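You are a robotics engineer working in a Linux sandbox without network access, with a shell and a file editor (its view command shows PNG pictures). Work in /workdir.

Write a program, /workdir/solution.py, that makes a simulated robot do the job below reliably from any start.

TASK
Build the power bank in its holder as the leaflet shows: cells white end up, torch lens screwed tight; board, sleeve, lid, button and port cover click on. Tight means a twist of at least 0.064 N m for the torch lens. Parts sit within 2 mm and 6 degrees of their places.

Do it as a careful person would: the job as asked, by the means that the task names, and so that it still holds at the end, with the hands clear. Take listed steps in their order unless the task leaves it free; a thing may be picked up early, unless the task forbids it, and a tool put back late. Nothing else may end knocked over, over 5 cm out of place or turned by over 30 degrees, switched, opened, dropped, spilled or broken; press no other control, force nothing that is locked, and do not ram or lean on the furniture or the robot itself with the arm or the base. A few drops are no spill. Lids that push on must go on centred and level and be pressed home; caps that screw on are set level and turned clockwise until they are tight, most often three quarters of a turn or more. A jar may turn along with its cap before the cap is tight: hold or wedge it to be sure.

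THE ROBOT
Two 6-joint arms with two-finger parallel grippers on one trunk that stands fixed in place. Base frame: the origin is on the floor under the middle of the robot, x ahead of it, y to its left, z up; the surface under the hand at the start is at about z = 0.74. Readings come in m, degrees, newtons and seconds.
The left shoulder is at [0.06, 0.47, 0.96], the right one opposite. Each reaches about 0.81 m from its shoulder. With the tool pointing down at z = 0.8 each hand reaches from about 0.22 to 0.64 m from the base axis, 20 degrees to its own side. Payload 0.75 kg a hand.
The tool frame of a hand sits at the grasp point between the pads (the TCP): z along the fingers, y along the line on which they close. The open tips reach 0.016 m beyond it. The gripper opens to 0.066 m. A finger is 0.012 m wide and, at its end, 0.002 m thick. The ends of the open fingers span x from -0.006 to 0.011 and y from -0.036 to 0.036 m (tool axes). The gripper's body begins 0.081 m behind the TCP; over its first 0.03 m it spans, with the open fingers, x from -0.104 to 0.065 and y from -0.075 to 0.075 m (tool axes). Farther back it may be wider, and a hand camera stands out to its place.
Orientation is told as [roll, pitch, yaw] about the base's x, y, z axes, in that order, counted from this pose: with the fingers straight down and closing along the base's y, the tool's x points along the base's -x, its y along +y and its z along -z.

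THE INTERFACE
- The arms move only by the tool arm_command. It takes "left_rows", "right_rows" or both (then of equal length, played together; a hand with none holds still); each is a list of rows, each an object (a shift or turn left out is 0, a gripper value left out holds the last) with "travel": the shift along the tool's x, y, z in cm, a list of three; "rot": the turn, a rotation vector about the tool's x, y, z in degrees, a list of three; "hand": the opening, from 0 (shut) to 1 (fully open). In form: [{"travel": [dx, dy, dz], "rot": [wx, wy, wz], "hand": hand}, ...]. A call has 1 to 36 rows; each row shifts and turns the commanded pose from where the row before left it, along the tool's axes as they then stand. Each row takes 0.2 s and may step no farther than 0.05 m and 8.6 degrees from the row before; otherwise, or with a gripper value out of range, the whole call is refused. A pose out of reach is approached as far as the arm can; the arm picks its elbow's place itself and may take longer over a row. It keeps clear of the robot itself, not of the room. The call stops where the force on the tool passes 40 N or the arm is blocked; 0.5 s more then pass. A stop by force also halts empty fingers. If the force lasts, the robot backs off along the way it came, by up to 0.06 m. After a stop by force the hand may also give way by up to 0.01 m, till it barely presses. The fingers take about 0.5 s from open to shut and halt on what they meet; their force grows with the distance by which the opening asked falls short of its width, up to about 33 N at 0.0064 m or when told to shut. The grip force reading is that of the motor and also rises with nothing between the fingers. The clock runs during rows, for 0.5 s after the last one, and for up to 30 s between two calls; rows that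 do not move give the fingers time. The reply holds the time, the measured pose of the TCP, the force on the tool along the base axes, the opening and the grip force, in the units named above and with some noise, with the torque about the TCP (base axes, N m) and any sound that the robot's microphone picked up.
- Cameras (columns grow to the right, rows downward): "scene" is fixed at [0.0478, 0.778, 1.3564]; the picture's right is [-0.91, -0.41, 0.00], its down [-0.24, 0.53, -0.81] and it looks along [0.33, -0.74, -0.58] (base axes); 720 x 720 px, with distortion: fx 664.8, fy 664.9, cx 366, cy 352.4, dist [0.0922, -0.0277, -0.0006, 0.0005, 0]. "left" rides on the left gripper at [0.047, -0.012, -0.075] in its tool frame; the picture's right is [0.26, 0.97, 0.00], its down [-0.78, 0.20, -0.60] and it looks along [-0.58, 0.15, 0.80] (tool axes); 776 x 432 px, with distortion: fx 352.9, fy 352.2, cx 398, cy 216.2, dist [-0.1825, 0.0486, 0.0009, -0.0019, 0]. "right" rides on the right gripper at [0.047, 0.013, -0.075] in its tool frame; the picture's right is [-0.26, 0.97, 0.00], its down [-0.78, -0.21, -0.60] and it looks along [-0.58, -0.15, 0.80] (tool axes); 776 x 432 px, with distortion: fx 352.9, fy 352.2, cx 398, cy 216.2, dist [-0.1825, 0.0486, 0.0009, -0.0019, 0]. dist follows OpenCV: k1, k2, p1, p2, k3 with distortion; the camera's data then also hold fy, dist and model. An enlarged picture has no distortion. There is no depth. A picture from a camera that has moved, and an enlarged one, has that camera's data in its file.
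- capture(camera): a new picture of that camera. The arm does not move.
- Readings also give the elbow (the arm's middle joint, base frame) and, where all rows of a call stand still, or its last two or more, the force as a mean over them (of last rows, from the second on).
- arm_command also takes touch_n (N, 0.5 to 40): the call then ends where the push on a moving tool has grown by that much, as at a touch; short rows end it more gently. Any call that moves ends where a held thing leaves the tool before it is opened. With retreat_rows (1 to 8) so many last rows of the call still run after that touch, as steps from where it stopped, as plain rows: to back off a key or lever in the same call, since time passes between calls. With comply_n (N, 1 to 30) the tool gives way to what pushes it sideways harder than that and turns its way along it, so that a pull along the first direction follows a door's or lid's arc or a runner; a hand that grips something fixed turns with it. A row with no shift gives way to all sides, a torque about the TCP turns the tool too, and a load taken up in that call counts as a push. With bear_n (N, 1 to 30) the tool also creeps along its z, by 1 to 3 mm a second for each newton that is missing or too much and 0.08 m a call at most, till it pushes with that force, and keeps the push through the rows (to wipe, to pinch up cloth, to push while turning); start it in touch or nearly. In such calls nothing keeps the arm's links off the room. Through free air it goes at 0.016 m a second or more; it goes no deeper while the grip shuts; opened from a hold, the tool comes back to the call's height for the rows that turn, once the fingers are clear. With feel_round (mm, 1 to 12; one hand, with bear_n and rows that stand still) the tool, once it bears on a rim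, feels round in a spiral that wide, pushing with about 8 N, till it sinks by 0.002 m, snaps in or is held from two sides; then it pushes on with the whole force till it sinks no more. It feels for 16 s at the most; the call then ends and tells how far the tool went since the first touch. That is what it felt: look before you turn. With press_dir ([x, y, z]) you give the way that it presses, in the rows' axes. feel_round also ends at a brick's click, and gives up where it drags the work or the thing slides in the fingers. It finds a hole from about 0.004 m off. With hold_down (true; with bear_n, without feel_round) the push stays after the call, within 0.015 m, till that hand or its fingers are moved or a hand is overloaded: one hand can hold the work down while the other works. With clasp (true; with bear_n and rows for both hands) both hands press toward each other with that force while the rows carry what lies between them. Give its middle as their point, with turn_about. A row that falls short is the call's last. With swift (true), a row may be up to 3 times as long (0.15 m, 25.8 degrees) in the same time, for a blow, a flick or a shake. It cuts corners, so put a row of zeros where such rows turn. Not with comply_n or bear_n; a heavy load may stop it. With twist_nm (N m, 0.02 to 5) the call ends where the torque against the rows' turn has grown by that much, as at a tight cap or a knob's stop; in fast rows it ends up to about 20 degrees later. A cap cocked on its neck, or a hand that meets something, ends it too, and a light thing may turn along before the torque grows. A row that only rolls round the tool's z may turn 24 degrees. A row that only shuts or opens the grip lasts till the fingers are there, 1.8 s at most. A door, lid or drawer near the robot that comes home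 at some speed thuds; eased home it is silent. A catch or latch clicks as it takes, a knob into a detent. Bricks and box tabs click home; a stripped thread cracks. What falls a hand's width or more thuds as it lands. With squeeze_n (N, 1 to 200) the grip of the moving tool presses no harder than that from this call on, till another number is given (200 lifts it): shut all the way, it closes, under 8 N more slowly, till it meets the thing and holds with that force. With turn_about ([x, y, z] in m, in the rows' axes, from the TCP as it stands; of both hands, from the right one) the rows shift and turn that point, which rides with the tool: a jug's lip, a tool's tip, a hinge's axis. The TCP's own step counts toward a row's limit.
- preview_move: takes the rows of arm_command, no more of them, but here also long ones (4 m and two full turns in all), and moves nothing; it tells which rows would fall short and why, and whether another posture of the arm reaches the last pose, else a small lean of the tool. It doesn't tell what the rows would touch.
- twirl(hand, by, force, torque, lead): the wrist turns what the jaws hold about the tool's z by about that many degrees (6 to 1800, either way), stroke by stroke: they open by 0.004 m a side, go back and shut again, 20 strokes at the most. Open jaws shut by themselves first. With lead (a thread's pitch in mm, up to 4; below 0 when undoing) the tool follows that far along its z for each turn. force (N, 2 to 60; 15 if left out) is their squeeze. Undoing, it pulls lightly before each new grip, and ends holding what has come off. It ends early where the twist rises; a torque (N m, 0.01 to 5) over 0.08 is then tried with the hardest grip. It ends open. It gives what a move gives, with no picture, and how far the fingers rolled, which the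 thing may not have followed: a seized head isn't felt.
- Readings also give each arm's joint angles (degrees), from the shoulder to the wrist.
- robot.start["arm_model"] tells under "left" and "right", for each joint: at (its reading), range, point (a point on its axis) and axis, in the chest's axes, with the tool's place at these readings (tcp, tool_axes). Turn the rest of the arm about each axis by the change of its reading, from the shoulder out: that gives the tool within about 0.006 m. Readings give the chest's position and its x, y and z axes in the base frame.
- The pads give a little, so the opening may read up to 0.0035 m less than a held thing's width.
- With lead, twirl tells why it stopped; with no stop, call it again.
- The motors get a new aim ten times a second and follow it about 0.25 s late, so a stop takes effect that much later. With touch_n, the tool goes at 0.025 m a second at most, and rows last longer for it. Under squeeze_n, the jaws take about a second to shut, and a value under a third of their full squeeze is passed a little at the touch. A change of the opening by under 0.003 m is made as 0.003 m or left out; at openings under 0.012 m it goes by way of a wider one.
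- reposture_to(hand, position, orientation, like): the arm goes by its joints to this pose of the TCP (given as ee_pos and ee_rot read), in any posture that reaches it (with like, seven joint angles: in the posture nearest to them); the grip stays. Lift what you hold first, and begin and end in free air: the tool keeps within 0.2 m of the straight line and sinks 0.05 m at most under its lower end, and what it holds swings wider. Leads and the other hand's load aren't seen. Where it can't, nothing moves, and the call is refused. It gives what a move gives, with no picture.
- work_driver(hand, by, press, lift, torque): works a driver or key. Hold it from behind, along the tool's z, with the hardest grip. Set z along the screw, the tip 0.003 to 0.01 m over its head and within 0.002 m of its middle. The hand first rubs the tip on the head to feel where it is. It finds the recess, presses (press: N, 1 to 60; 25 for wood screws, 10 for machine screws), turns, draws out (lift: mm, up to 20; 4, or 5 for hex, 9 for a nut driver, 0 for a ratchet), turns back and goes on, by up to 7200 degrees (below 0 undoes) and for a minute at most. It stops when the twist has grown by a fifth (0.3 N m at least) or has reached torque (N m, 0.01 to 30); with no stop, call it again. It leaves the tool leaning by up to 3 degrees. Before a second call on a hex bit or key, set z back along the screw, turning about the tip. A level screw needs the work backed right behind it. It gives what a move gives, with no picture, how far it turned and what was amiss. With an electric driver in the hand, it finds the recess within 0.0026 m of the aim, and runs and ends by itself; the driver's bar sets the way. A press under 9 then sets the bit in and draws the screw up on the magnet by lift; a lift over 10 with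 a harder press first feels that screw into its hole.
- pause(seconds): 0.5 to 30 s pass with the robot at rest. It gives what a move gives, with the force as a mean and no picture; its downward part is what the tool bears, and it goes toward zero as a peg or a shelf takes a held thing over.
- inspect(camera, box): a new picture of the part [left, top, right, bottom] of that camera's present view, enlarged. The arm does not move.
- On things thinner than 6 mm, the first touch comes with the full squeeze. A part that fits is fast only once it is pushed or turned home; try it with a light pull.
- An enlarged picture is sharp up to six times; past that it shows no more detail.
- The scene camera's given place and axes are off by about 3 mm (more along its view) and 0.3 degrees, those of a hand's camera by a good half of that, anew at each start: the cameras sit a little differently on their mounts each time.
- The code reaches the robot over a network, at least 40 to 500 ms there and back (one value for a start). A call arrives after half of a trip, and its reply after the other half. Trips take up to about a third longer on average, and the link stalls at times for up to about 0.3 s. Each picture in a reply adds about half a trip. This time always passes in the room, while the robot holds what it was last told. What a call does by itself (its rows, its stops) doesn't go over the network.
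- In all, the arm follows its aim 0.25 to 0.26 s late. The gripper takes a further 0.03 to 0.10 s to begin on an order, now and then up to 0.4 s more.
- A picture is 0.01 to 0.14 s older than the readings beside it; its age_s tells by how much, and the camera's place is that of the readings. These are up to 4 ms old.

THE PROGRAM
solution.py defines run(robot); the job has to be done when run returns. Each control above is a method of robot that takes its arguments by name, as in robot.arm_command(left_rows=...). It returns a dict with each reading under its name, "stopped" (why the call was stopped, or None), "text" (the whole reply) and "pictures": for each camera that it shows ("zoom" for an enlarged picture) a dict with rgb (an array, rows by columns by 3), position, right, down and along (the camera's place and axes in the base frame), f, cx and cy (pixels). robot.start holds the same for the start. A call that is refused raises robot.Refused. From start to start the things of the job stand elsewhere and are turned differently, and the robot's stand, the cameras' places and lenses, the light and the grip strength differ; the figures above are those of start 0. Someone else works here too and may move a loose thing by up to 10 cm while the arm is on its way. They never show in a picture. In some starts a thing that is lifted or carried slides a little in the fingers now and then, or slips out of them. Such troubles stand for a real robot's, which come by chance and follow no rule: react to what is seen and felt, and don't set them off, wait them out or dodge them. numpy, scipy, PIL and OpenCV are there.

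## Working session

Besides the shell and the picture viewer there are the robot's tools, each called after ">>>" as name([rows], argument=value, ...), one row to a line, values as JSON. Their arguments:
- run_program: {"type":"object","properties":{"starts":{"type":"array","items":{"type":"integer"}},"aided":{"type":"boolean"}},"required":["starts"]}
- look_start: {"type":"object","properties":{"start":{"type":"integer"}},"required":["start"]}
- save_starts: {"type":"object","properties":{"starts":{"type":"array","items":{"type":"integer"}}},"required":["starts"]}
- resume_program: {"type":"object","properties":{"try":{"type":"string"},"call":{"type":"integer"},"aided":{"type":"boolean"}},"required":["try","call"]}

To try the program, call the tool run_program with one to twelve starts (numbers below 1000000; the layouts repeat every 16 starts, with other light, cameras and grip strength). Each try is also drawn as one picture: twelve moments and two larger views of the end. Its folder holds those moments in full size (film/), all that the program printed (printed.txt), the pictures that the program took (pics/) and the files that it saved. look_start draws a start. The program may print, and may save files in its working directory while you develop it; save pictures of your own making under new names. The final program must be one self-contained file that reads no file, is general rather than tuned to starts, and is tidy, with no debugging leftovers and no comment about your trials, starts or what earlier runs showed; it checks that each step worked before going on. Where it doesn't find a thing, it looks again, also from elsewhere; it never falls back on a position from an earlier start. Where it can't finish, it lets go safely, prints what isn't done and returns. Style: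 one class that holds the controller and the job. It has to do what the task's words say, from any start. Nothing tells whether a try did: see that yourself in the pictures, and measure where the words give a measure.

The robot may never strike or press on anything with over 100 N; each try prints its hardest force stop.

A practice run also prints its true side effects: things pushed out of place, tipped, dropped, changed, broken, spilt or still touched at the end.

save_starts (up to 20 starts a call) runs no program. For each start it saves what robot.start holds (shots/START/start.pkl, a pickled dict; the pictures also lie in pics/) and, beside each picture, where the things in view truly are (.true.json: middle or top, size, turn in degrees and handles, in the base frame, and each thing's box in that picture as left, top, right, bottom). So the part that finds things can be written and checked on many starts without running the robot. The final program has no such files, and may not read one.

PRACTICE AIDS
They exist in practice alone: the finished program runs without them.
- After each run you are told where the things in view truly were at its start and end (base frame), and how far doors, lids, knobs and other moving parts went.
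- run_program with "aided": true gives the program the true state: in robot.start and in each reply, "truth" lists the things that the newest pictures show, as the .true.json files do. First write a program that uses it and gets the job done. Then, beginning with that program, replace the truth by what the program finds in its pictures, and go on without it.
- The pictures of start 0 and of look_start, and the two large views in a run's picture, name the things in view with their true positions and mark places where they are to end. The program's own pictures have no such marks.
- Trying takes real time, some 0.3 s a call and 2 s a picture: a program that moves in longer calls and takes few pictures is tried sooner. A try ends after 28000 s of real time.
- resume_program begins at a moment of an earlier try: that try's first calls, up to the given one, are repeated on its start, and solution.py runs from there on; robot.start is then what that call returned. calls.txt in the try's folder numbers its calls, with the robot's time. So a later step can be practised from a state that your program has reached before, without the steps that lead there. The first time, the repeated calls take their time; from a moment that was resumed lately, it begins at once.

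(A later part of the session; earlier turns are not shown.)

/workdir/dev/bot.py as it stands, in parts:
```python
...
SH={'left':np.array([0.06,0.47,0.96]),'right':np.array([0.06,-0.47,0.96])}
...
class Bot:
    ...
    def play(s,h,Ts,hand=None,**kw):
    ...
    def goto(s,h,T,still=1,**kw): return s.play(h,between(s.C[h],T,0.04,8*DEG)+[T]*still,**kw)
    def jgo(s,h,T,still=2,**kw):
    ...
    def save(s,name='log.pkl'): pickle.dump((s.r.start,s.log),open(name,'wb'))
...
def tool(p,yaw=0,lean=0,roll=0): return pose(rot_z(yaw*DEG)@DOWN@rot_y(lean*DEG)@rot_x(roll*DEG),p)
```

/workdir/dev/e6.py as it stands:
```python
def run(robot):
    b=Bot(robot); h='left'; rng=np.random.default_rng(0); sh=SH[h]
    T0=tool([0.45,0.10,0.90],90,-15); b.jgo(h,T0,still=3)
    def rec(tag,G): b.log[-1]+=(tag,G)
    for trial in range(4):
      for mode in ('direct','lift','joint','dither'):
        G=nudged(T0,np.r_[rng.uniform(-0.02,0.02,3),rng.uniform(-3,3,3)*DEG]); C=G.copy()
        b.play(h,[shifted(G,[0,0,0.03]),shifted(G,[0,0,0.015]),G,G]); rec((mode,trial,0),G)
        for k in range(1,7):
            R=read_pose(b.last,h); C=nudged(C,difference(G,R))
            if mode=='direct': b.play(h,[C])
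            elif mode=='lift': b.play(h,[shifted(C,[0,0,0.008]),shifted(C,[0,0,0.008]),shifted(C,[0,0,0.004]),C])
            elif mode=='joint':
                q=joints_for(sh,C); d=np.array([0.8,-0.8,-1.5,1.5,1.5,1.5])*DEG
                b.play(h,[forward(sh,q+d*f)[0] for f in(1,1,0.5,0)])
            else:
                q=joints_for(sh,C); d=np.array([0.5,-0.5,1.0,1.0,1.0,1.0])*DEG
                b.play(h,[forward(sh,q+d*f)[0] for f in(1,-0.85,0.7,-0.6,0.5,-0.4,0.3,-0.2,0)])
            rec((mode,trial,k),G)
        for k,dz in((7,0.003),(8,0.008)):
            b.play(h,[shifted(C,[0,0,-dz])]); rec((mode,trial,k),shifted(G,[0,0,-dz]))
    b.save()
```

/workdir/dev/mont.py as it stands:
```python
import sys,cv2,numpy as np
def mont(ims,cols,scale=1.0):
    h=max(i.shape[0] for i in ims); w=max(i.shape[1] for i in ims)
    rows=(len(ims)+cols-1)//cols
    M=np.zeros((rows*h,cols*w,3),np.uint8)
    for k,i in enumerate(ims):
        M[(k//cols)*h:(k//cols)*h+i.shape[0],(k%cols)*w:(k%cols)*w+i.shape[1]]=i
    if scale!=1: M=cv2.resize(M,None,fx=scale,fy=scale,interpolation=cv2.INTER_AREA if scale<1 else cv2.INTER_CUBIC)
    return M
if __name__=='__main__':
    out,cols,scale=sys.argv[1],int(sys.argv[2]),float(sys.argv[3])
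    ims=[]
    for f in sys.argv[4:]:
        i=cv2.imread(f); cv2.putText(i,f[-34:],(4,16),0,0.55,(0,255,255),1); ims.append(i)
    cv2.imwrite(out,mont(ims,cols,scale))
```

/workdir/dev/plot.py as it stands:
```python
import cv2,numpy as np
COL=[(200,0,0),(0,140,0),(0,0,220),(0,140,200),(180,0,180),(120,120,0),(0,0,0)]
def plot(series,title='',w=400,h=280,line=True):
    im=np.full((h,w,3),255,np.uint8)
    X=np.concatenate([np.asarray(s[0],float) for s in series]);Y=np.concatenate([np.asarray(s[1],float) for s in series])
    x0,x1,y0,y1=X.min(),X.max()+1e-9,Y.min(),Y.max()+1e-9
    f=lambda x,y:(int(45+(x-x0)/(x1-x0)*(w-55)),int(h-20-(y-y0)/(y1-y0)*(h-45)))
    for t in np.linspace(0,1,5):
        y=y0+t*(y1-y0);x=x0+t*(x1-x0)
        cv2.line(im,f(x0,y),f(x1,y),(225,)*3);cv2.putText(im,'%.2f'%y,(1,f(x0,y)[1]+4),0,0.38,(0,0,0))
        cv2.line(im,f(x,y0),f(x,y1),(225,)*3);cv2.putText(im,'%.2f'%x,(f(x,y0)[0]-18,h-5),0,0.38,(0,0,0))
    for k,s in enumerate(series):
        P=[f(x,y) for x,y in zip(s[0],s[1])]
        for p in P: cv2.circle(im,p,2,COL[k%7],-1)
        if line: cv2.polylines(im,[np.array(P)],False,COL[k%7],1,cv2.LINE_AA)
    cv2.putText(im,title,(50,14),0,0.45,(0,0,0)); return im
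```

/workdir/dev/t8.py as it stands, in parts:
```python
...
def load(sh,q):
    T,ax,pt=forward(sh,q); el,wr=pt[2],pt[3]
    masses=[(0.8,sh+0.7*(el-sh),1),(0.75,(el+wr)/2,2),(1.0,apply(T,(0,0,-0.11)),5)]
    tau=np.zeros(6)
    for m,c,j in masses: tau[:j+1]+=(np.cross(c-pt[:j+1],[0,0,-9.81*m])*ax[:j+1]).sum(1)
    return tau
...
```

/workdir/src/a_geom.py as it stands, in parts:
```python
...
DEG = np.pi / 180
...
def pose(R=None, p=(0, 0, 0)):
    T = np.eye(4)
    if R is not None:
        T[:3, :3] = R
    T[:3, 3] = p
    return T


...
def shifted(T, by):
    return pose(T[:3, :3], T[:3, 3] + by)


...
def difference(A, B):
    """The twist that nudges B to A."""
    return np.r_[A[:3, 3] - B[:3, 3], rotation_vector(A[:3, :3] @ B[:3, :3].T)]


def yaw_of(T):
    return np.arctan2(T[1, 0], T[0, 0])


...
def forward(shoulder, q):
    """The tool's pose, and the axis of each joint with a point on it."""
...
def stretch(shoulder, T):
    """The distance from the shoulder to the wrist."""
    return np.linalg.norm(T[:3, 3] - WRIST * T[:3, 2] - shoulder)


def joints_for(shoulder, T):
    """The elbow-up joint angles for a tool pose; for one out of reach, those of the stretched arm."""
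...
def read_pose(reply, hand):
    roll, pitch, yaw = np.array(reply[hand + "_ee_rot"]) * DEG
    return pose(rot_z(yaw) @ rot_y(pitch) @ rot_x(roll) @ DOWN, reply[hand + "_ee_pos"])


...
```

>>> run_program(starts=[1], aided=true)

```text
start 1: the program crashed; ended at 15 s after 11 calls; force stops 0; side effects: none; picture: runs/010_start1/film.png
truly, at the start (base frame, m): blue contact plate middle [0.401, -0.06, 0.752], turned -94.0 degrees; deep cell frame middle [0.407, 0.142, 0.752], turned -98.0 degrees; round cell middle [0.557, 0.377, 0.776], turned -90.0 degrees; round cell middle [0.557, 0.341, 0.776], turned -90.0 degrees; round cell middle [0.557, 0.305, 0.776], turned -90.0 degrees; round cell middle [0.557, 0.269, 0.776], turned -90.0 degrees; round cell middle [0.588, 0.192, 0.772], turned 165.0 degrees; round cell middle [0.419, 0.412, 0.772], turned 161.0 degrees; round cell middle [0.458, 0.241, 0.772], turned -157.0 degrees; round cell middle [0.519, 0.305, 0.776], turned -90.0 degrees; round cell middle [0.519, 0.269, 0.776], turned -90.0 degrees; round cell middle [0.519, 0.233, 0.776], turned -90.0 degrees; shallow cell frame middle [0.442, -0.353, 0.746], turned 15.0 degrees; red contact plate middle [0.489, -0.066, 0.756], turned -94.0 degrees; charger board middle [0.709, -0.255, 0.747], turned 106.0 degrees; power bank sleeve middle [0.576, -0.25, 0.781], turned -75.0 degrees
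truly, at the end (base frame, m): blue contact plate middle [0.401, -0.06, 0.752], turned -94.0 degrees; deep cell frame middle [0.407, 0.142, 0.752], turned -98.0 degrees; round cell middle [0.557, 0.377, 0.776], turned -90.0 degrees; round cell middle [0.557, 0.341, 0.776], turned -90.0 degrees; round cell middle [0.557, 0.305, 0.776], turned -90.0 degrees; round cell middle [0.557, 0.269, 0.776], turned -90.0 degrees; round cell middle [0.588, 0.192, 0.772], turned 165.0 degrees; round cell middle [0.419, 0.412, 0.772], turned 161.0 degrees; round cell middle [0.458, 0.241, 0.772], turned -157.0 degrees; round cell middle [0.519, 0.305, 0.776], turned -90.0 degrees; round cell middle [0.519, 0.269, 0.776], turned -90.0 degrees; round cell middle [0.519, 0.233, 0.776], turned -90.0 degrees; shallow cell frame middle [0.442, -0.353, 0.746], turned 15.0 degrees; red contact plate middle [0.489, -0.066, 0.756], turned -94.0 degrees; charger board middle [0.709, -0.255, 0.747], turned 106.0 degrees; power bank sleeve middle [0.576, -0.25, 0.781], turned -75.0 degrees
Traceback (most recent call last):
  File "solution.py", line 213, in run
    b.play(h,[shifted(G,[0,0,0.03]),shifted(G,[0,0,0.015]),G,G]); rec((mode,trial,0),G)
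    ~~~~~~^^^^^^^^^^^^^^^^^^^^^^^^^^^^^^^^^^^^^^^^^^^^^^^^^^^^^^
  File "solution.py", line 180, in play
    s.last=s.r.arm_command(**{h+'_rows':rows},**kw)
           ~~~~~~~~~~~~~~~^^^^^^^^^^^^^^^^^^^^^^^^^
Refused: row 1 steps farther than a row can; nothing moved
```

```bash
cd /workdir; cat > dev/t6.py <<'E'
exec(open('/workdir/dev/lib.py').read())
from plot import plot
sh=SH['left']; ims=[]
st,log=pickle.load(open(sys.argv[1]+'/log.pkl','rb'))
L=[l for l in log if len(l)==7]
for mode in dict.fromkeys(l[5][0] for l in L):
    E=np.array([difference(read_pose(l[3],'left'),l[6])*np.r_[[1000]*3,[1/DEG]*3] for l in L if l[5][0]==mode]); x=np.arange(len(E))
    ims+=[plot([(x,np.clip(E[:,k],-2,2)) for k in range(3)],mode+' xyz',800,280),plot([(x,np.clip(E[:,k],-1,1)) for k in range(3,6)],'rot',800,280)]
cv2.imwrite('dev/v/a.png',mont(ims,2))
E
python3 dev/t6.py runs/010_start1
```

```text
Traceback (most recent call last):
  File "/workdir/dev/t6.py", line 4, in <module>
    st,log=pickle.load(open(sys.argv[1]+'/log.pkl','rb'))
                       ~~~~^^^^^^^^^^^^^^^^^^^^^^^^^^^^^
FileNotFoundError: [Errno 2] No such file or directory: 'runs/010_start1/log.pkl'
```

View /workdir/dev/v/a.png

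```text
The path /workdir/dev/v/a.png does not exist. Please provide a valid path.
```

```bash
cd /workdir; python3 - <<'E'
s=open('dev/e6.py').read()
s=s.replace("b.play(h,[shifted(G,[0,0,0.03]),shifted(G,[0,0,0.015]),G,G]);","b.goto(h,shifted(G,[0,0,0.03]),still=0); b.play(h,[shifted(G,[0,0,0.015]),G,G]);")
s=s.replace("    b.save()\n","""    b.save()
    f=open('touch.txt','w')
    def say(tag):
        r=b.last; print(tag,r['t'],'cmd',(b.C[h][:3,3]*1000).round(1),'read',np.array(r['left_ee_pos'])*1000,r['left_ee_rot'],r['left_ft_force'],r['left_torque'],r['left_width'],r['stopped'],[l for l in r['text'].split('\\n') if not l.startswith(('left_','right_','chest','t:','left joints'))],file=f,flush=True)
    G=tool([0.37,0.20,0.79],0,0); b.jgo(h,shifted(G,[0,0,0.1]),hand=0); b.goto(h,G); say('above')
    b.play(h,[shifted(G,[0,0,-0.005*k]) for k in range(1,11)],touch_n=4); say('touch4')
    b.play(h,[b.C[h]]*2); say('hold')
    for k in range(4): b.play(h,[shifted(b.C[h],[0,0,-0.004])]); say('down4')
    b.play(h,[shifted(b.C[h],[0,0,0.03])]); say('up30')
    b.play(h,[b.C[h]]*10,bear_n=5); say('bear5')
    b.play(h,[b.C[h]]*10,bear_n=5); say('bear5')
    b.play(h,[b.C[h]]*10,bear_n=20); say('bear20')
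    b.play(h,[b.C[h]]*2); say('hold')
    b.play(h,[shifted(b.C[h],[0,0,0.008])]); say('up8')
    b.play(h,[b.C[h]]*5,bear_n=10,feel_round=3); say('feel')
    b.play(h,[b.C[h]]*2); say('hold')
    b.play(h,[shifted(b.C[h],[0,0,0.03])]); say('up30')
    b.play(h,[shifted(b.C[h],[0,0,-0.005*k]) for k in range(1,21)]); say('ram')
    b.play(h,[b.C[h]]*2); say('hold')
    b.play(h,[shifted(b.C[h],[0,0,0.04])]); say('up40')
""")
open('dev/e6.py','w').write(s)
E
cat src/a_geom.py dev/bot.py dev/e6.py > solution.py
```

```text
(no output)
```

>>> run_program(starts=[1], aided=true)

```text
start 1: the program crashed; ended at 38 s after 30 calls; force stops 0; side effects: none; picture: runs/011_start1/film.png
truly, at the start (base frame, m): blue contact plate middle [0.401, -0.06, 0.752], turned -94.0 degrees; deep cell frame middle [0.407, 0.142, 0.752], turned -98.0 degrees; round cell middle [0.557, 0.377, 0.776], turned -90.0 degrees; round cell middle [0.557, 0.341, 0.776], turned -90.0 degrees; round cell middle [0.557, 0.305, 0.776], turned -90.0 degrees; round cell middle [0.557, 0.269, 0.776], turned -90.0 degrees; round cell middle [0.588, 0.192, 0.772], turned 165.0 degrees; round cell middle [0.419, 0.412, 0.772], turned 161.0 degrees; round cell middle [0.458, 0.241, 0.772], turned -157.0 degrees; round cell middle [0.519, 0.305, 0.776], turned -90.0 degrees; round cell middle [0.519, 0.269, 0.776], turned -90.0 degrees; round cell middle [0.519, 0.233, 0.776], turned -90.0 degrees; shallow cell frame middle [0.442, -0.353, 0.746], turned 15.0 degrees; red contact plate middle [0.489, -0.066, 0.756], turned -94.0 degrees; charger board middle [0.709, -0.255, 0.747], turned 106.0 degrees; power bank sleeve middle [0.576, -0.25, 0.781], turned -75.0 degrees
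truly, at the end (base frame, m): blue contact plate middle [0.401, -0.06, 0.752], turned -94.0 degrees; deep cell frame middle [0.407, 0.142, 0.752], turned -98.0 degrees; round cell middle [0.557, 0.377, 0.776], turned -90.0 degrees; round cell middle [0.557, 0.341, 0.776], turned -90.0 degrees; round cell middle [0.557, 0.305, 0.776], turned -90.0 degrees; round cell middle [0.557, 0.269, 0.776], turned -90.0 degrees; round cell middle [0.588, 0.192, 0.772], turned 165.0 degrees; round cell middle [0.419, 0.412, 0.772], turned 161.0 degrees; round cell middle [0.458, 0.241, 0.772], turned -157.0 degrees; round cell middle [0.519, 0.305, 0.776], turned -90.0 degrees; round cell middle [0.519, 0.269, 0.776], turned -90.0 degrees; round cell middle [0.519, 0.233, 0.776], turned -90.0 degrees; shallow cell frame middle [0.442, -0.353, 0.746], turned 15.0 degrees; red contact plate middle [0.489, -0.066, 0.756], turned -94.0 degrees; charger board middle [0.709, -0.255, 0.747], turned 106.0 degrees; power bank sleeve middle [0.576, -0.25, 0.781], turned -75.0 degrees
Traceback (most recent call last):
  File "solution.py", line 226, in run
    b.play(h,[shifted(C,[0,0,-dz])]); rec((mode,trial,k),shifted(G,[0,0,-dz]))
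    ~~~~~~^^^^^^^^^^^^^^^^^^^^^^^^^^
  File "solution.py", line 180, in play
    s.last=s.r.arm_command(**{h+'_rows':rows},**kw)
           ~~~~~~~~~~~~~~~^^^^^^^^^^^^^^^^^^^^^^^^^
Refused: row 1 steps farther than a row can; nothing moved
```

```bash
cd /workdir; python3 dev/t6.py runs/011_start1; cat runs/011_start1/touch.txt
```

```text
Traceback (most recent call last):
  File "/workdir/dev/t6.py", line 4, in <module>
    st,log=pickle.load(open(sys.argv[1]+'/log.pkl','rb'))
                       ~~~~^^^^^^^^^^^^^^^^^^^^^^^^^^^^^
FileNotFoundError: [Errno 2] No such file or directory: 'runs/011_start1/log.pkl'
cat: runs/011_start1/touch.txt: No such file or directory
```

View /workdir/dev/v/a.png

```text
The path /workdir/dev/v/a.png does not exist. Please provide a valid path.
```

```bash
cd /workdir; sed -i 's/tool(\[0.45,0.10,0.90\],90,-15)/tool([0.49,0.10,0.87],90,20)/' dev/e6.py; cat src/a_geom.py dev/bot.py dev/e6.py > solution.py; python3 -c "
exec(open('solution.py').read()); T=tool([0.49,0.10,0.87],90,20); print(stretch(SH['left'],T),joints_for(SH['left'],T)/DEG)"
```

```text
0.534282635250049 [ -35.05322252   40.39993074   67.49305541  -18.55984384   61.59864696
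 -117.67215059]
```

>>> run_program(starts=[1], aided=true)

```text
start 1: the program ran to its end; ended at 255 s after 181 calls; force stops 1, the hardest at 52 N; side effects: none; picture: runs/012_start1/film.png
truly, at the start (base frame, m): blue contact plate middle [0.401, -0.06, 0.752], turned -94.0 degrees; deep cell frame middle [0.407, 0.142, 0.752], turned -98.0 degrees; round cell middle [0.557, 0.377, 0.776], turned -90.0 degrees; round cell middle [0.557, 0.341, 0.776], turned -90.0 degrees; round cell middle [0.557, 0.305, 0.776], turned -90.0 degrees; round cell middle [0.557, 0.269, 0.776], turned -90.0 degrees; round cell middle [0.588, 0.192, 0.772], turned 165.0 degrees; round cell middle [0.419, 0.412, 0.772], turned 161.0 degrees; round cell middle [0.458, 0.241, 0.772], turned -157.0 degrees; round cell middle [0.519, 0.305, 0.776], turned -90.0 degrees; round cell middle [0.519, 0.269, 0.776], turned -90.0 degrees; round cell middle [0.519, 0.233, 0.776], turned -90.0 degrees; shallow cell frame middle [0.442, -0.353, 0.746], turned 15.0 degrees; red contact plate middle [0.489, -0.066, 0.756], turned -94.0 degrees; charger board middle [0.709, -0.255, 0.747], turned 106.0 degrees; power bank sleeve middle [0.576, -0.25, 0.781], turned -75.0 degrees
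truly, at the end (base frame, m): blue contact plate middle [0.401, -0.06, 0.752], turned -94.0 degrees; deep cell frame middle [0.407, 0.142, 0.752], turned -98.0 degrees; round cell middle [0.557, 0.377, 0.776], turned -90.0 degrees; round cell middle [0.557, 0.341, 0.776], turned -90.0 degrees; round cell middle [0.557, 0.305, 0.776], turned -90.0 degrees; round cell middle [0.557, 0.269, 0.776], turned -90.0 degrees; round cell middle [0.588, 0.192, 0.772], turned 165.0 degrees; round cell middle [0.419, 0.412, 0.772], turned 161.0 degrees; round cell middle [0.458, 0.241, 0.772], turned -157.0 degrees; round cell middle [0.519, 0.305, 0.776], turned -90.0 degrees; round cell middle [0.519, 0.269, 0.776], turned -90.0 degrees; round cell middle [0.519, 0.233, 0.776], turned -90.0 degrees; shallow cell frame middle [0.442, -0.353, 0.746], turned 15.0 degrees; red contact plate middle [0.489, -0.066, 0.756], turned -94.0 degrees; charger board middle [0.709, -0.255, 0.747], turned 106.0 degrees; power bank sleeve middle [0.576, -0.25, 0.781], turned -75.0 degrees
STOP stopped in row 10 (left hand): the force on the tool changed by as much as was asked; the commanded pose now lies on the row's line, as far along as the tool got
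STOP stopped in row 11 (left hand): the force on the tool passed its limit at 52 N (the readings are from after the stop); the commanded pose is now the measured one
```

```bash
cd /workdir; python3 dev/t6.py runs/012_start1; cat runs/012_start1/touch.txt
```

```text
above 214.3 cmd [370. 200. 790.] read [373.1 196.8 795.2] [-0.7, -0.4, 0.2] [-0.5, 0.3, 1.0] [0.07, 0.05, 0.01] 0.0 None []
touch4 216.9 cmd [370. 200. 740.] read [372.8 197.1 756.1] [-0.7, -0.4, 0.1] [-0.7, 1.1, 2.3] [-0.03, -0.06, 0.01] 0.0 stopped in row 10 (left hand): the force on the tool changed by as much as was asked; the commanded pose now lies on the row's line, as far along as the tool got ["stopped in row 10 (left hand): the force on the tool changed by as much as was asked; the commanded pose now lies on the row's line, as far along as the tool got"]
hold 217.8 cmd [370. 200. 740.] read [372.8 197.1 756.1] [-0.7, -0.4, 0.0] [0.2, 0.2, -0.5] [-0.01, -0.05, -0.01] 0.0 None []
down4 218.6 cmd [370. 200. 736.] read [372.9 197.  756.1] [-0.7, -0.4, 0.0] [-1.5, 2.5, 4.1] [0.11, 0.12, -0.03] 0.0 None []
down4 219.4 cmd [370. 200. 732.] read [373.  197.  755.9] [-0.7, -0.4, 0.0] [-5.5, 5.7, 14.0] [0.15, 0.3, -0.04] 0.0 None []
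down4 220.2 cmd [370. 200. 728.] read [373.2 197.  755.8] [-0.8, -0.5, 0.0] [-9.4, 8.3, 24.7] [0.24, 0.42, -0.03] 0.0 None []
down4 220.9 cmd [370. 200. 724.] read [373.3 197.  755.7] [-0.8, -0.5, 0.0] [-12.3, 11.6, 32.4] [0.25, 0.59, -0.04] 0.0 None []
up30 221.7 cmd [370. 200. 754.] read [371.  198.8 762.1] [-0.3, 0.2, 0.0] [1.5, -1.4, -1.4] [-0.06, -0.05, 0.02] 0.0 None []
bear5 224.3 cmd [370. 200. 754.] read [373.5 196.9 756. ] [-0.9, -0.5, 0.0] [-4.2, 4.0, 13.7] [0.11, 0.25, -0.05] 0.0 None []
bear5 226.9 cmd [370. 200. 754.] read [373.5 196.8 756. ] [-0.9, -0.5, 0.0] [-3.7, 2.9, 10.5] [0.08, 0.18, -0.03] 0.0 None []
bear20 229.5 cmd [370. 200. 754.] read [373.6 196.9 755.9] [-0.9, -0.5, 0.0] [-6.7, 5.4, 18.7] [0.05, 0.22, -0.01] 0.0 None []
hold 230.4 cmd [370. 200. 754.] read [373.6 196.9 755.9] [-0.9, -0.5, 0.0] [-6.1, 5.6, 17.0] [0.09, 0.2, -0.03] 0.0 None []
up8 231.2 cmd [370. 200. 762.] read [373.4 196.8 756.1] [-0.9, -0.5, 0.0] [-1.2, 1.2, 3.6] [-0.06, -0.01, -0.01] 0.0 None []
feel 248.6 cmd [370. 200. 762.] read [373.4 197.  756.1] [-1.1, -0.8, 0.3] [-2.7, 1.9, 6.3] [0.0, 0.0, -0.06] 0.0 None ['the left tool went since the first touch: [0.0, 0.0002, 0.0001]']
hold 249.6 cmd [370. 200. 762.] read [373.4 197.  756.1] [-1.1, -0.8, 0.3] [-1.6, 1.7, 4.9] [0.03, 0.01, -0.04] 0.0 None []
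up30 250.4 cmd [370. 200. 792.] read [370.8 199.3 775.8] [-0.5, 0.0, 0.3] [2.9, -1.1, -1.6] [-0.07, -0.05, 0.0] 0.0 None []
ram 253.2 cmd [370. 200. 692.] read [373.3 196.3 755.9] [-1.2, -0.6, -0.3] [-0.6, 0.4, 4.9] [-0.05, 0.02, -0.03] 0.0009 stopped in row 11 (left hand): the force on the tool passed its limit at 52 N (the readings are from after the stop); the commanded pose is now the measured one ['stops so far: 1, the hardest at 52 N', 'stopped in row 11 (left hand): the force on the tool passed its limit at 52 N (the readings are from after the stop); the commanded pose is now the measured one']
hold 254.2 cmd [370. 200. 692.] read [373.3 196.6 756. ] [-1.2, -0.6, -0.2] [1.3, -1.0, 0.0] [0.0, -0.04, -0.01] 0.0 None ['stops so far: 1, the hardest at 52 N']
up40 255.0 cmd [370. 200. 732.] read [371.5 200.3 789.5] [-0.9, -0.1, 0.0] [1.8, -1.9, -2.4] [-0.07, -0.07, -0.01] 0.0 None ['stops so far: 1, the hardest at 52 N']
```

View /workdir/dev/v/a.png

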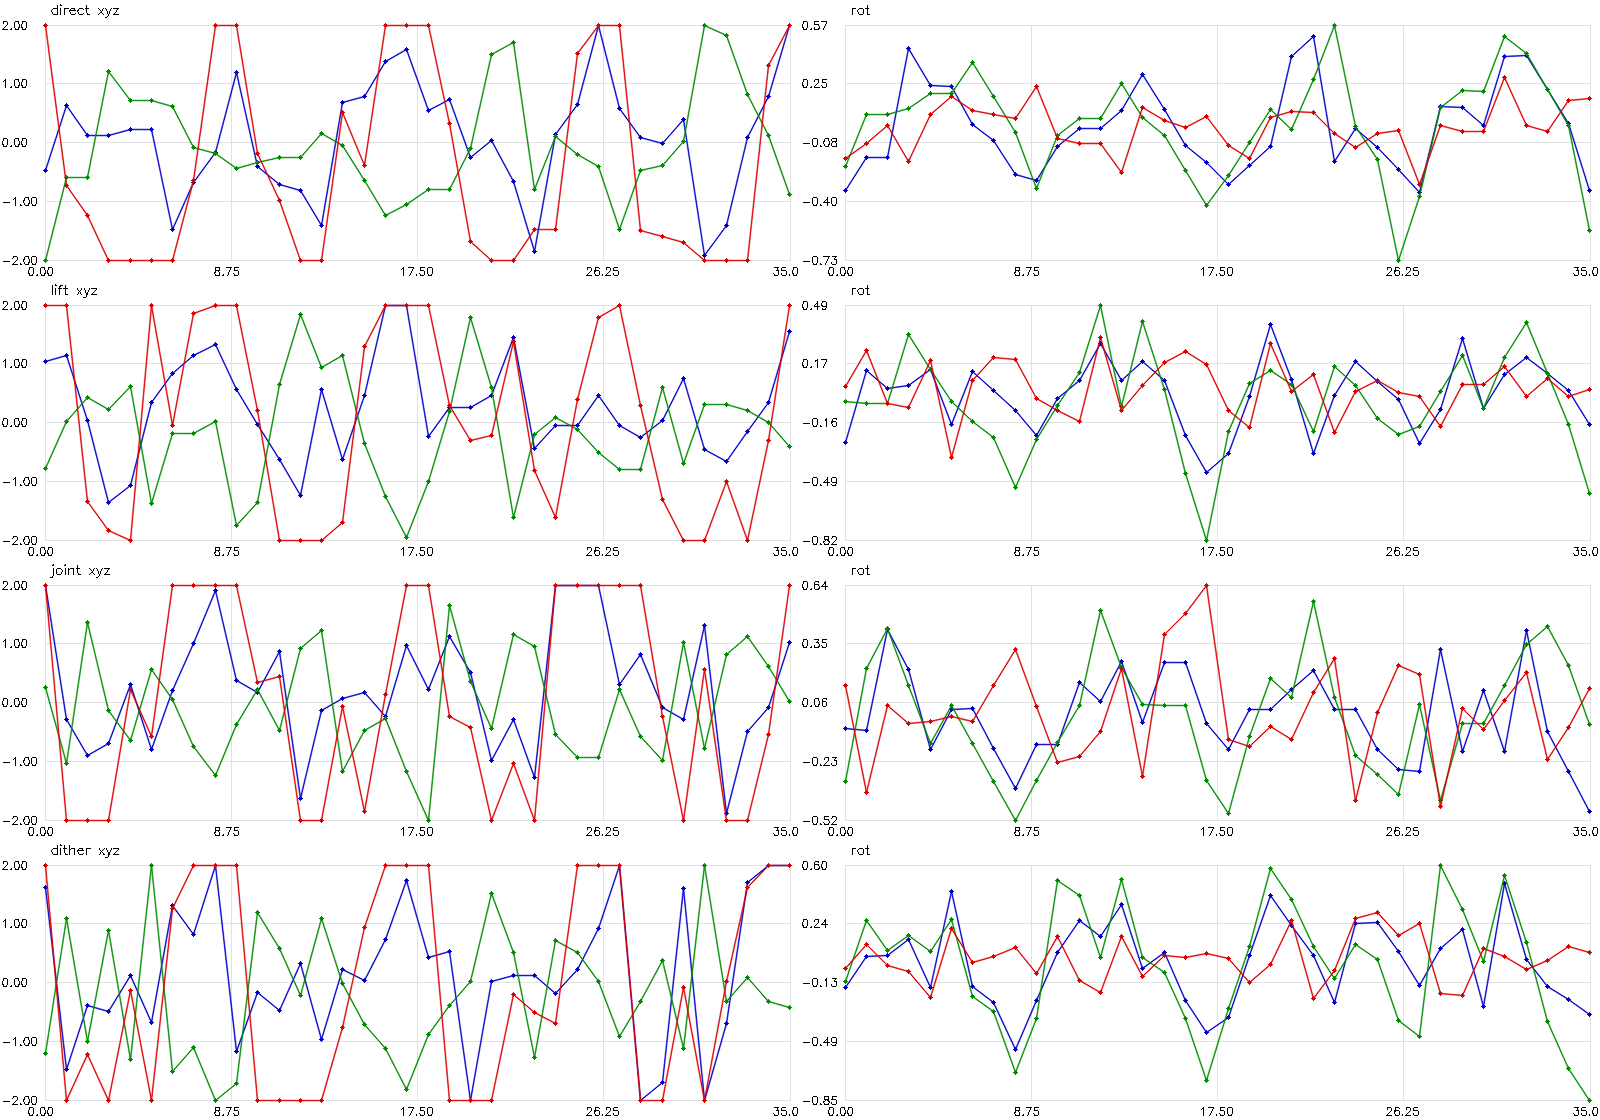

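```bash
cd /workdir; cat > dev/e7.py <<'E'
def run(robot):
    b=Bot(robot); h='left'; rng=np.random.default_rng(0); sh=SH[h]
    T0=tool([0.42,0.12,0.87],0); b.jgo(h,T0,still=10); q0=joints_for(sh,T0)
    for j,big,span in ((5,4,1.6),(4,4,1.6),(0,2,0.6),(2,3,1.2)):
        for x in np.linspace(0,span,21):
            for sg in (1,-1):
                q=q0.copy(); q[j]+=x*DEG; a=q.copy(); a[j]-=sg*big*DEG
                b.play(h,[forward(sh,a)[0]]*2+[forward(sh,q)[0]]*3); b.log[-1]+=((j,sg,x),q0)
    b.save()
E
cat src/a_geom.py dev/bot.py dev/e7.py > solution.py
```

```text
(no output)
```

>>> run_program(starts=[1], aided=true)

```text
start 1: the program ran to its end; ended at 270 s after 169 calls; force stops 0; side effects: none; picture: runs/013_start1/film.png
truly, at the start (base frame, m): blue contact plate middle [0.401, -0.06, 0.752], turned -94.0 degrees; deep cell frame middle [0.407, 0.142, 0.752], turned -98.0 degrees; round cell middle [0.557, 0.377, 0.776], turned -90.0 degrees; round cell middle [0.557, 0.341, 0.776], turned -90.0 degrees; round cell middle [0.557, 0.305, 0.776], turned -90.0 degrees; round cell middle [0.557, 0.269, 0.776], turned -90.0 degrees; round cell middle [0.588, 0.192, 0.772], turned 165.0 degrees; round cell middle [0.419, 0.412, 0.772], turned 161.0 degrees; round cell middle [0.458, 0.241, 0.772], turned -157.0 degrees; round cell middle [0.519, 0.305, 0.776], turned -90.0 degrees; round cell middle [0.519, 0.269, 0.776], turned -90.0 degrees; round cell middle [0.519, 0.233, 0.776], turned -90.0 degrees; shallow cell frame middle [0.442, -0.353, 0.746], turned 15.0 degrees; red contact plate middle [0.489, -0.066, 0.756], turned -94.0 degrees; charger board middle [0.709, -0.255, 0.747], turned 106.0 degrees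; power bank sleeve middle [0.576, -0.25, 0.781], turned -75.0 degrees
truly, at the end (base frame, m): blue contact plate middle [0.401, -0.06, 0.752], turned -94.0 degrees; deep cell frame middle [0.407, 0.142, 0.752], turned -98.0 degrees; round cell middle [0.557, 0.377, 0.776], turned -90.0 degrees; round cell middle [0.557, 0.341, 0.776], turned -90.0 degrees; round cell middle [0.557, 0.305, 0.776], turned -90.0 degrees; round cell middle [0.557, 0.269, 0.776], turned -90.0 degrees; round cell middle [0.588, 0.192, 0.772], turned 165.0 degrees; round cell middle [0.419, 0.412, 0.772], turned 161.0 degrees; round cell middle [0.458, 0.241, 0.772], turned -157.0 degrees; round cell middle [0.519, 0.305, 0.776], turned -90.0 degrees; round cell middle [0.519, 0.269, 0.776], turned -90.0 degrees; round cell middle [0.519, 0.233, 0.776], turned -90.0 degrees; shallow cell frame middle [0.442, -0.353, 0.746], turned 15.0 degrees; red contact plate middle [0.489, -0.066, 0.756], turned -94.0 degrees; charger board middle [0.709, -0.255, 0.747], turned 106.0 degrees; power bank sleeve middle [0.576, -0.25, 0.781], turned -75.0 degrees
```

```bash
cd /workdir; cat > dev/t6.py <<'E'
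exec(open('/workdir/dev/lib.py').read())
from plot import plot
sh=SH['left']; ims=[]
st,log=pickle.load(open('runs/013_start1/log.pkl','rb'))
L=[l for l in log if len(l)==7]; q0=L[0][6]
for j in (5,4,0,2):
    S=[];A=[]
    for sg in(1,-1):
        X=np.array([l[5][2] for l in L if l[5][:2]==(j,sg)]); Q=np.array([(joints_for(sh,read_pose(l[3],'left'))-q0)/DEG for l in L if l[5][:2]==(j,sg)])
        S.append((X,Q[:,j]-X)); A.append(plot([(X,Q[:,k]-(X if k==j else 0)) for k in range(6)],'all %d'%sg,500,260))
    ims+=[plot(S,'joint %d error'%j,500,260)]+A
cv2.imwrite('dev/v/a.png',mont(ims,3))
E
python3 dev/t6.py
```

```text
(no output)
```

View /workdir/dev/v/a.png

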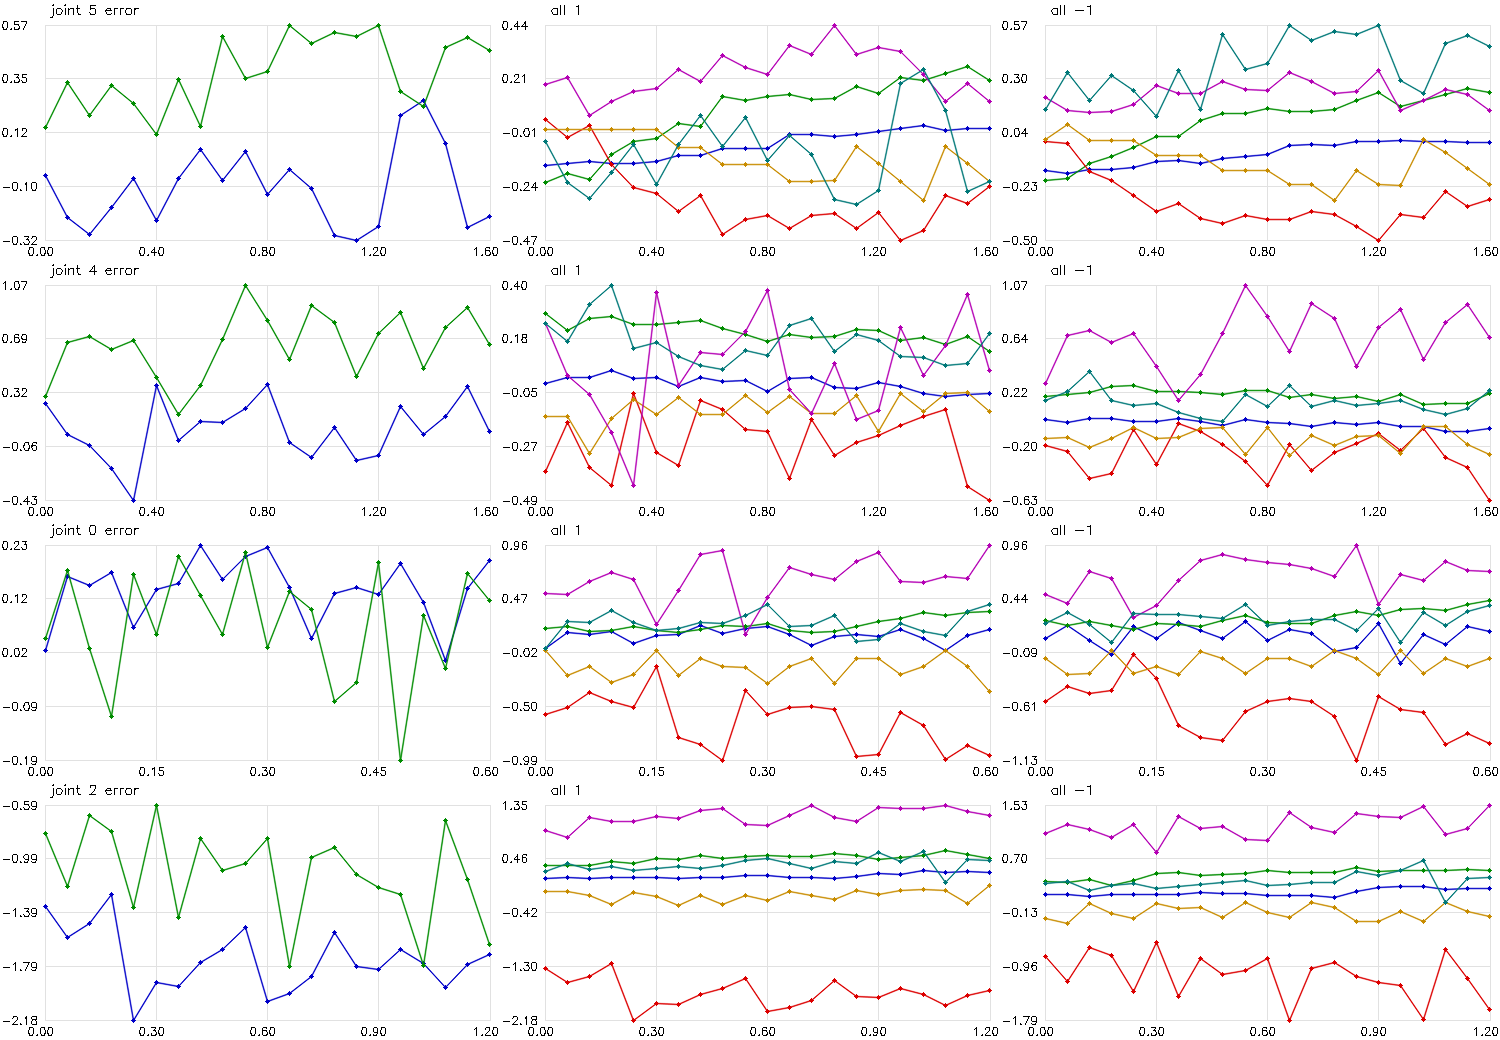

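```bash
cd /workdir; python3 - <<'E'
exec(open('/workdir/dev/lib.py').read())
views,bodies,D=pickle.load(open('dev/v/t3.pkl','rb'))
print(' '.join('%s=%.2f'%kv for kv in D.items()))
for b in bodies:
    if b.name!='cell': print(b.name,(b.pose[:3,3]*1000).round(1),round(yaw_of(b.pose)/DEG,1),end='; ')
st=pickle.load(open('shots/1/start.pkl','rb')); print(st['arm_model']['left'])
print([(v.i,v.tag) for v in views if v.f[0]>400])
a=cv2.imread('runs/007_start1/pics/009_zoom.png'); b=cv2.imread('runs/007_start1/pics/022_zoom.png')
hv=[v for v in views if v.tag=='holder' and v.f[0]>400]
ims=[(255*(x/255.)**0.6).astype(np.uint8) for x in (a,b)]
cv2.imwrite('dev/v/a.png',np.vstack([cv2.resize(mont(ims,2),(1552,776)),mont([(255*(v.rgb[...,::-1]/255.)**0.55).astype(np.uint8) for v in hv[:2]],2)]))
E
```

```text
sx=143.98 sy=73.93 sd=5.67 sz=6.84 hz=6.19 hl=160.00 hw=91.00 tl=110.85 tw=47.82 tz=17.45 til=108.00 tiw=45.00 tbl=114.00 tbw=51.00 tbz=12.00 dl=107.00 dw=44.05 dh=23.98 dd=18.86 cd=17.70 ch=64.46 cw=14.47 cb=7.00 ct=17.65 bl=106.15 bw=43.20 bh=0.32 bp=11.91 bz=0.88 rl=99.82 rw=37.82 rh=0.99 rd=5.02 rdz=1.15 rcl=23.27 rcw=11.35 rcz=9.23 rpx=34.01 rpd=5.72 rpz=9.17 sl=106.78 sw=43.85 sh=11.32 shd=12.82 shz=9.28 sfz=8.00 srl=105.80 srw=43.43 sil=101.00 siw=39.00 vl=114.09 vw=51.37 vh=82.04 vil=110.85 viw=47.81 vc=3.00 ll=114.38 lw=51.43 lh=15.99 lc=3.00 lbx=-38.00 lbd=18.17 lbz=22.54 lbt=18.00 lyd=5.91 lyz=22.11 lhx=-11.98 lhd=13.58 lpx=35.01 lpl=24.70 lpw=16.67 lwx=7.00 lwl=18.00 lww=12.00 lsz=3.48 ol=95.87 ow=37.37 oh=5.71 oc=2.00 obx=-37.81 obd=13.46 obz=10.04 oyd=4.95 oyz=10.80 ocl=21.70 ocw=8.36 ocz=12.25 ocx=-1.79 nd=27.09 nh=11.94 ng=20.31 kl=28.05 kw=20.19 kh=8.30 kt=3.12 ud=12.81 uh=9.03 ut=10.00
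blue [401.3 -59.6 751.6] -94.2; deep [406.9 142.3 740. ] -98.0; shallow [ 442.5 -353.4  740. ] 14.9; red [489.  -66.  751.4] -94.2; board [ 708.8 -255.5  740. ] 105.5; sleeve [ 575.9 -250.3  740. ] -75.4; lid [ 490.2 -225.   740. ] -90.0; holder [528. 100. 740.] -90.0; lens [353.8 348.2 740. ] 0.0; cover [382.7 263.3 740. ] 165.0; button [618.8 432.6 740. ] 0.0; {'at': [51.57, 14.46, 0.0, 78.98, -0.01, 87.44, 51.28], 'range': [[-175.0, 175.0], [-104.0, 70.0], [0.0, 0.0], [2.0, 178.0], [-175.0, 175.0], [-105.0, 126.0], [-175.0, 175.0]], 'point': [[0.06, 0.47, -0.048], [0.06, 0.47, 0.0], [0.06, 0.47, 0.0], [0.1424, 0.3661, 0.2756], [0.2665, 0.2097, 0.2636], [0.3285, 0.1315, 0.2576], [0.3275, 0.1328, 0.1529]], 'axis': [[0.0, 0.0, -1.0], [0.7834, 0.6215, 0.0], [0.0, 0.0, 0.0], [0.7834, 0.6215, 0.0], [-0.6204, 0.782, 0.06], [0.7834, 0.6215, 0.0001], [0.0095, -0.0122, 0.9999]], 'slides': [False, False, False, False, False, False, False], 'tcp': [0.3267, 0.134, 0.0579], 'tool_axes': [[-1.0, 0.0043, 0.0087], [0.0044, 0.9999, 0.0121], [-0.0087, 0.0122, -0.9999]]}
[(15, 'lid'), (17, 'lid'), (19, 'lid'), (21, 'lid'), (23, 'shallow'), (25, 'shallow'), (27, 'shallow'), (29, 'shallow'), (31, 'sleeve'), (33, 'sleeve'), (35, 'sleeve'), (37, 'red'), (39, 'red'), (41, 'blue'), (43, 'blue'), (45, 'blue'), (47, 'blue'), (49, 'lens'), (51, 'lens'), (53, 'lens'), (55, 'lens'), (57, 'cover'), (59, 'cover'), (61, 'cover'), (63, 'cover'), (67, 'button'), (69, 'button'), (71, 'holder'), (73, 'holder'), (75, 'deep'), (77, 'deep'), (79, 'deep'), (81, 'deep'), (113, 'scene'), (114, 'scene'), (115, 'scene'), (116, 'scene'), (117, 'scene'), (118, 'scene'), (119, 'scene'), (120, 'scene'), (122, 'scene')]
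```

View /workdir/dev/v/a.png

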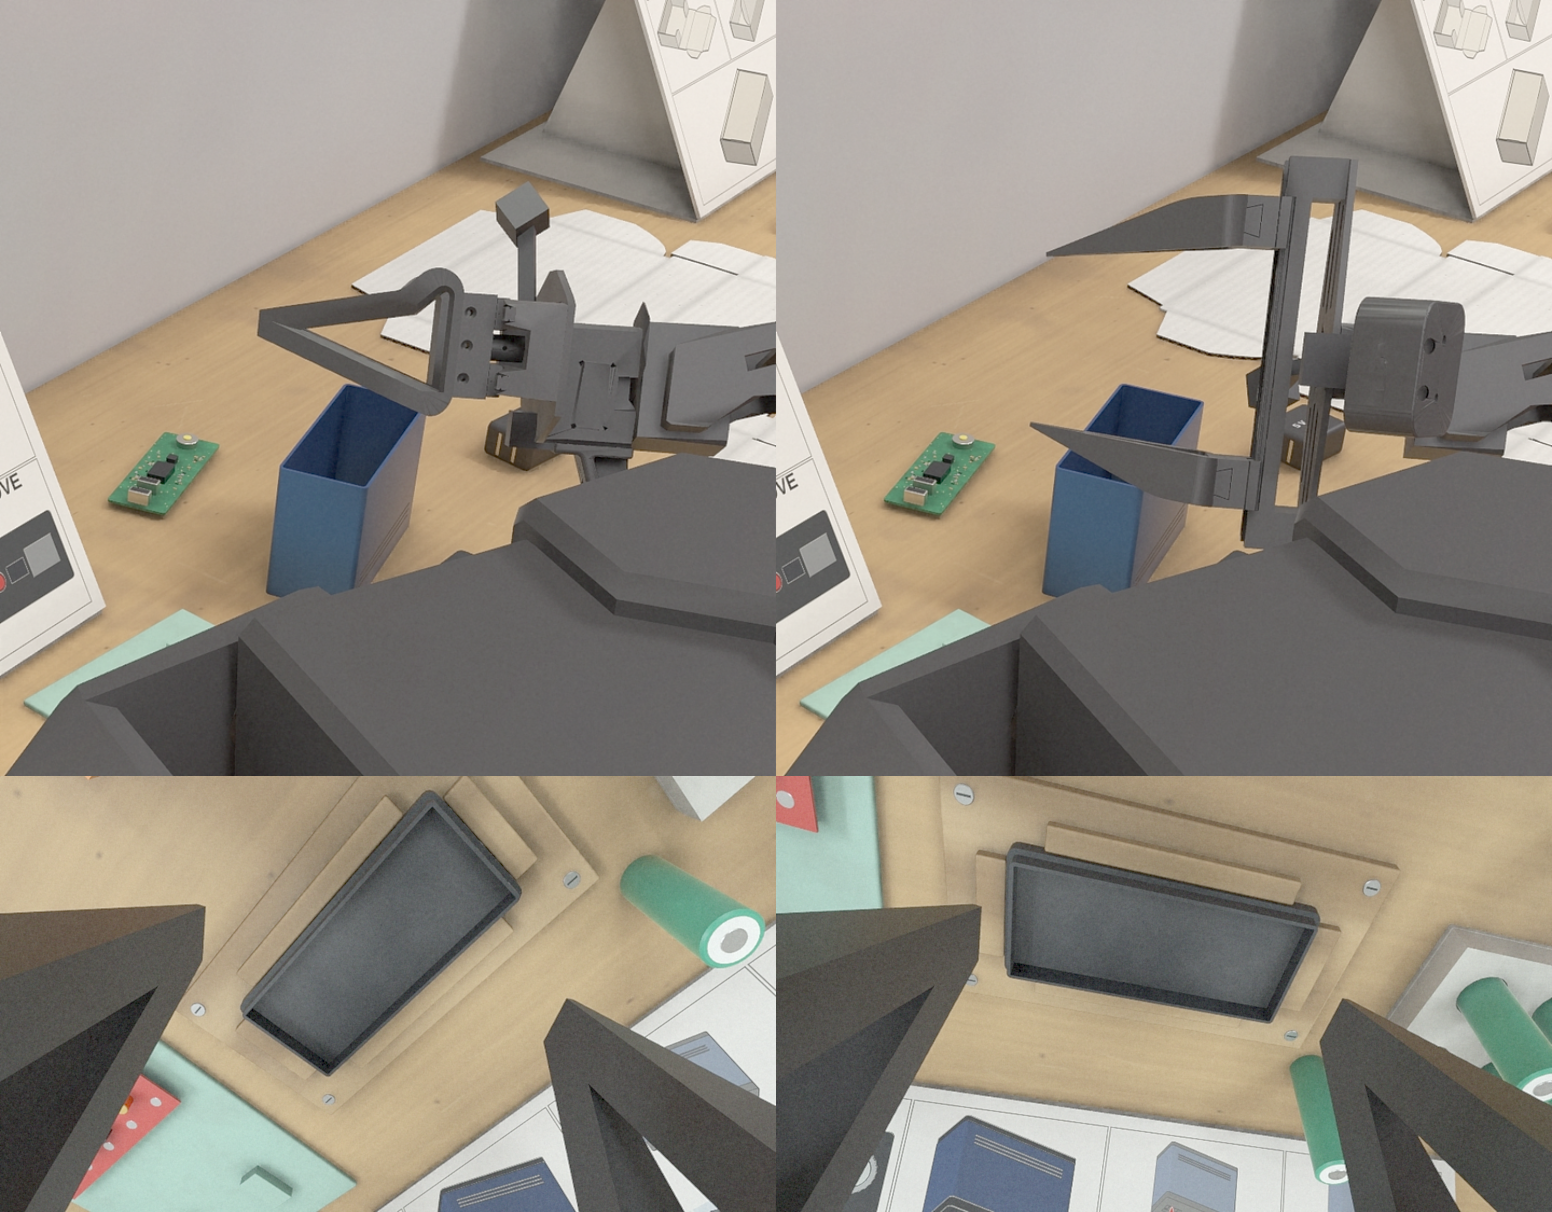

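```bash
cd /workdir; cat > dev/e8.py <<'E'
def run(robot):
    b=Bot(robot); h='left'; sh=SH[h]
    T0=tool([0.40,0.14,0.85],0); b.jgo(h,T0,still=10); q0=joints_for(sh,T0)
    for k in range(6): b.play(h,[T0]*30)
    Q=lambda: joints_for(sh,read_pose(b.last,h))
    bias=q0-Q()
    for j,lo,hi in ((4,0.3,1.6),(0,0.1,0.9),(2,0.3,1.6),(1,0.6,2.4),(5,0.2,1.2),(3,0.2,1.2)):
        for x in np.linspace(lo,hi,10):
            for sg in (1,1,-1,-1):
                before=Q(); c=joints_for(sh,b.C[h]); c[j]=before[j]+bias[j]; a=c.copy(); a[j]+=sg*x*DEG
                b.play(h,[forward(sh,q)[0] for q in (a,c)]); b.log[-1]+=((j,sg*x),Q()-before)
    b.save()
E
cat src/a_geom.py dev/bot.py dev/e8.py > solution.py
```

```text
(no output)
```

>>> run_program(starts=[1], aided=true)

```text
start 1: the program ran to its end; ended at 281 s after 247 calls; force stops 0; side effects: none; picture: runs/014_start1/film.png
truly, at the start (base frame, m): blue contact plate middle [0.401, -0.06, 0.752], turned -94.0 degrees; deep cell frame middle [0.407, 0.142, 0.752], turned -98.0 degrees; round cell middle [0.557, 0.377, 0.776], turned -90.0 degrees; round cell middle [0.557, 0.341, 0.776], turned -90.0 degrees; round cell middle [0.557, 0.305, 0.776], turned -90.0 degrees; round cell middle [0.557, 0.269, 0.776], turned -90.0 degrees; round cell middle [0.588, 0.192, 0.772], turned 165.0 degrees; round cell middle [0.419, 0.412, 0.772], turned 161.0 degrees; round cell middle [0.458, 0.241, 0.772], turned -157.0 degrees; round cell middle [0.519, 0.305, 0.776], turned -90.0 degrees; round cell middle [0.519, 0.269, 0.776], turned -90.0 degrees; round cell middle [0.519, 0.233, 0.776], turned -90.0 degrees; shallow cell frame middle [0.442, -0.353, 0.746], turned 15.0 degrees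; red contact plate middle [0.489, -0.066, 0.756], turned -94.0 degrees; charger board middle [0.709, -0.255, 0.747], turned 106.0 degrees; power bank sleeve middle [0.576, -0.25, 0.781], turned -75.0 degrees
truly, at the end (base frame, m): blue contact plate middle [0.401, -0.06, 0.752], turned -94.0 degrees; deep cell frame middle [0.392, 0.136, 0.752], turned -103.0 degrees; round cell middle [0.557, 0.377, 0.776], turned -90.0 degrees; round cell middle [0.557, 0.341, 0.776], turned -90.0 degrees; round cell middle [0.557, 0.305, 0.776], turned -90.0 degrees; round cell middle [0.557, 0.269, 0.776], turned -90.0 degrees; round cell middle [0.588, 0.192, 0.772], turned 165.0 degrees; round cell middle [0.419, 0.412, 0.772], turned 161.0 degrees; round cell middle [0.458, 0.241, 0.772], turned -157.0 degrees; round cell middle [0.519, 0.305, 0.776], turned -90.0 degrees; round cell middle [0.519, 0.269, 0.776], turned -90.0 degrees; round cell middle [0.519, 0.233, 0.776], turned -90.0 degrees; shallow cell frame middle [0.442, -0.353, 0.746], turned 15.0 degrees; red contact plate middle [0.489, -0.066, 0.756], turned -94.0 degrees; charger board middle [0.709, -0.255, 0.747], turned 106.0 degrees; power bank sleeve middle [0.576, -0.25, 0.781], turned -75.0 degrees
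```

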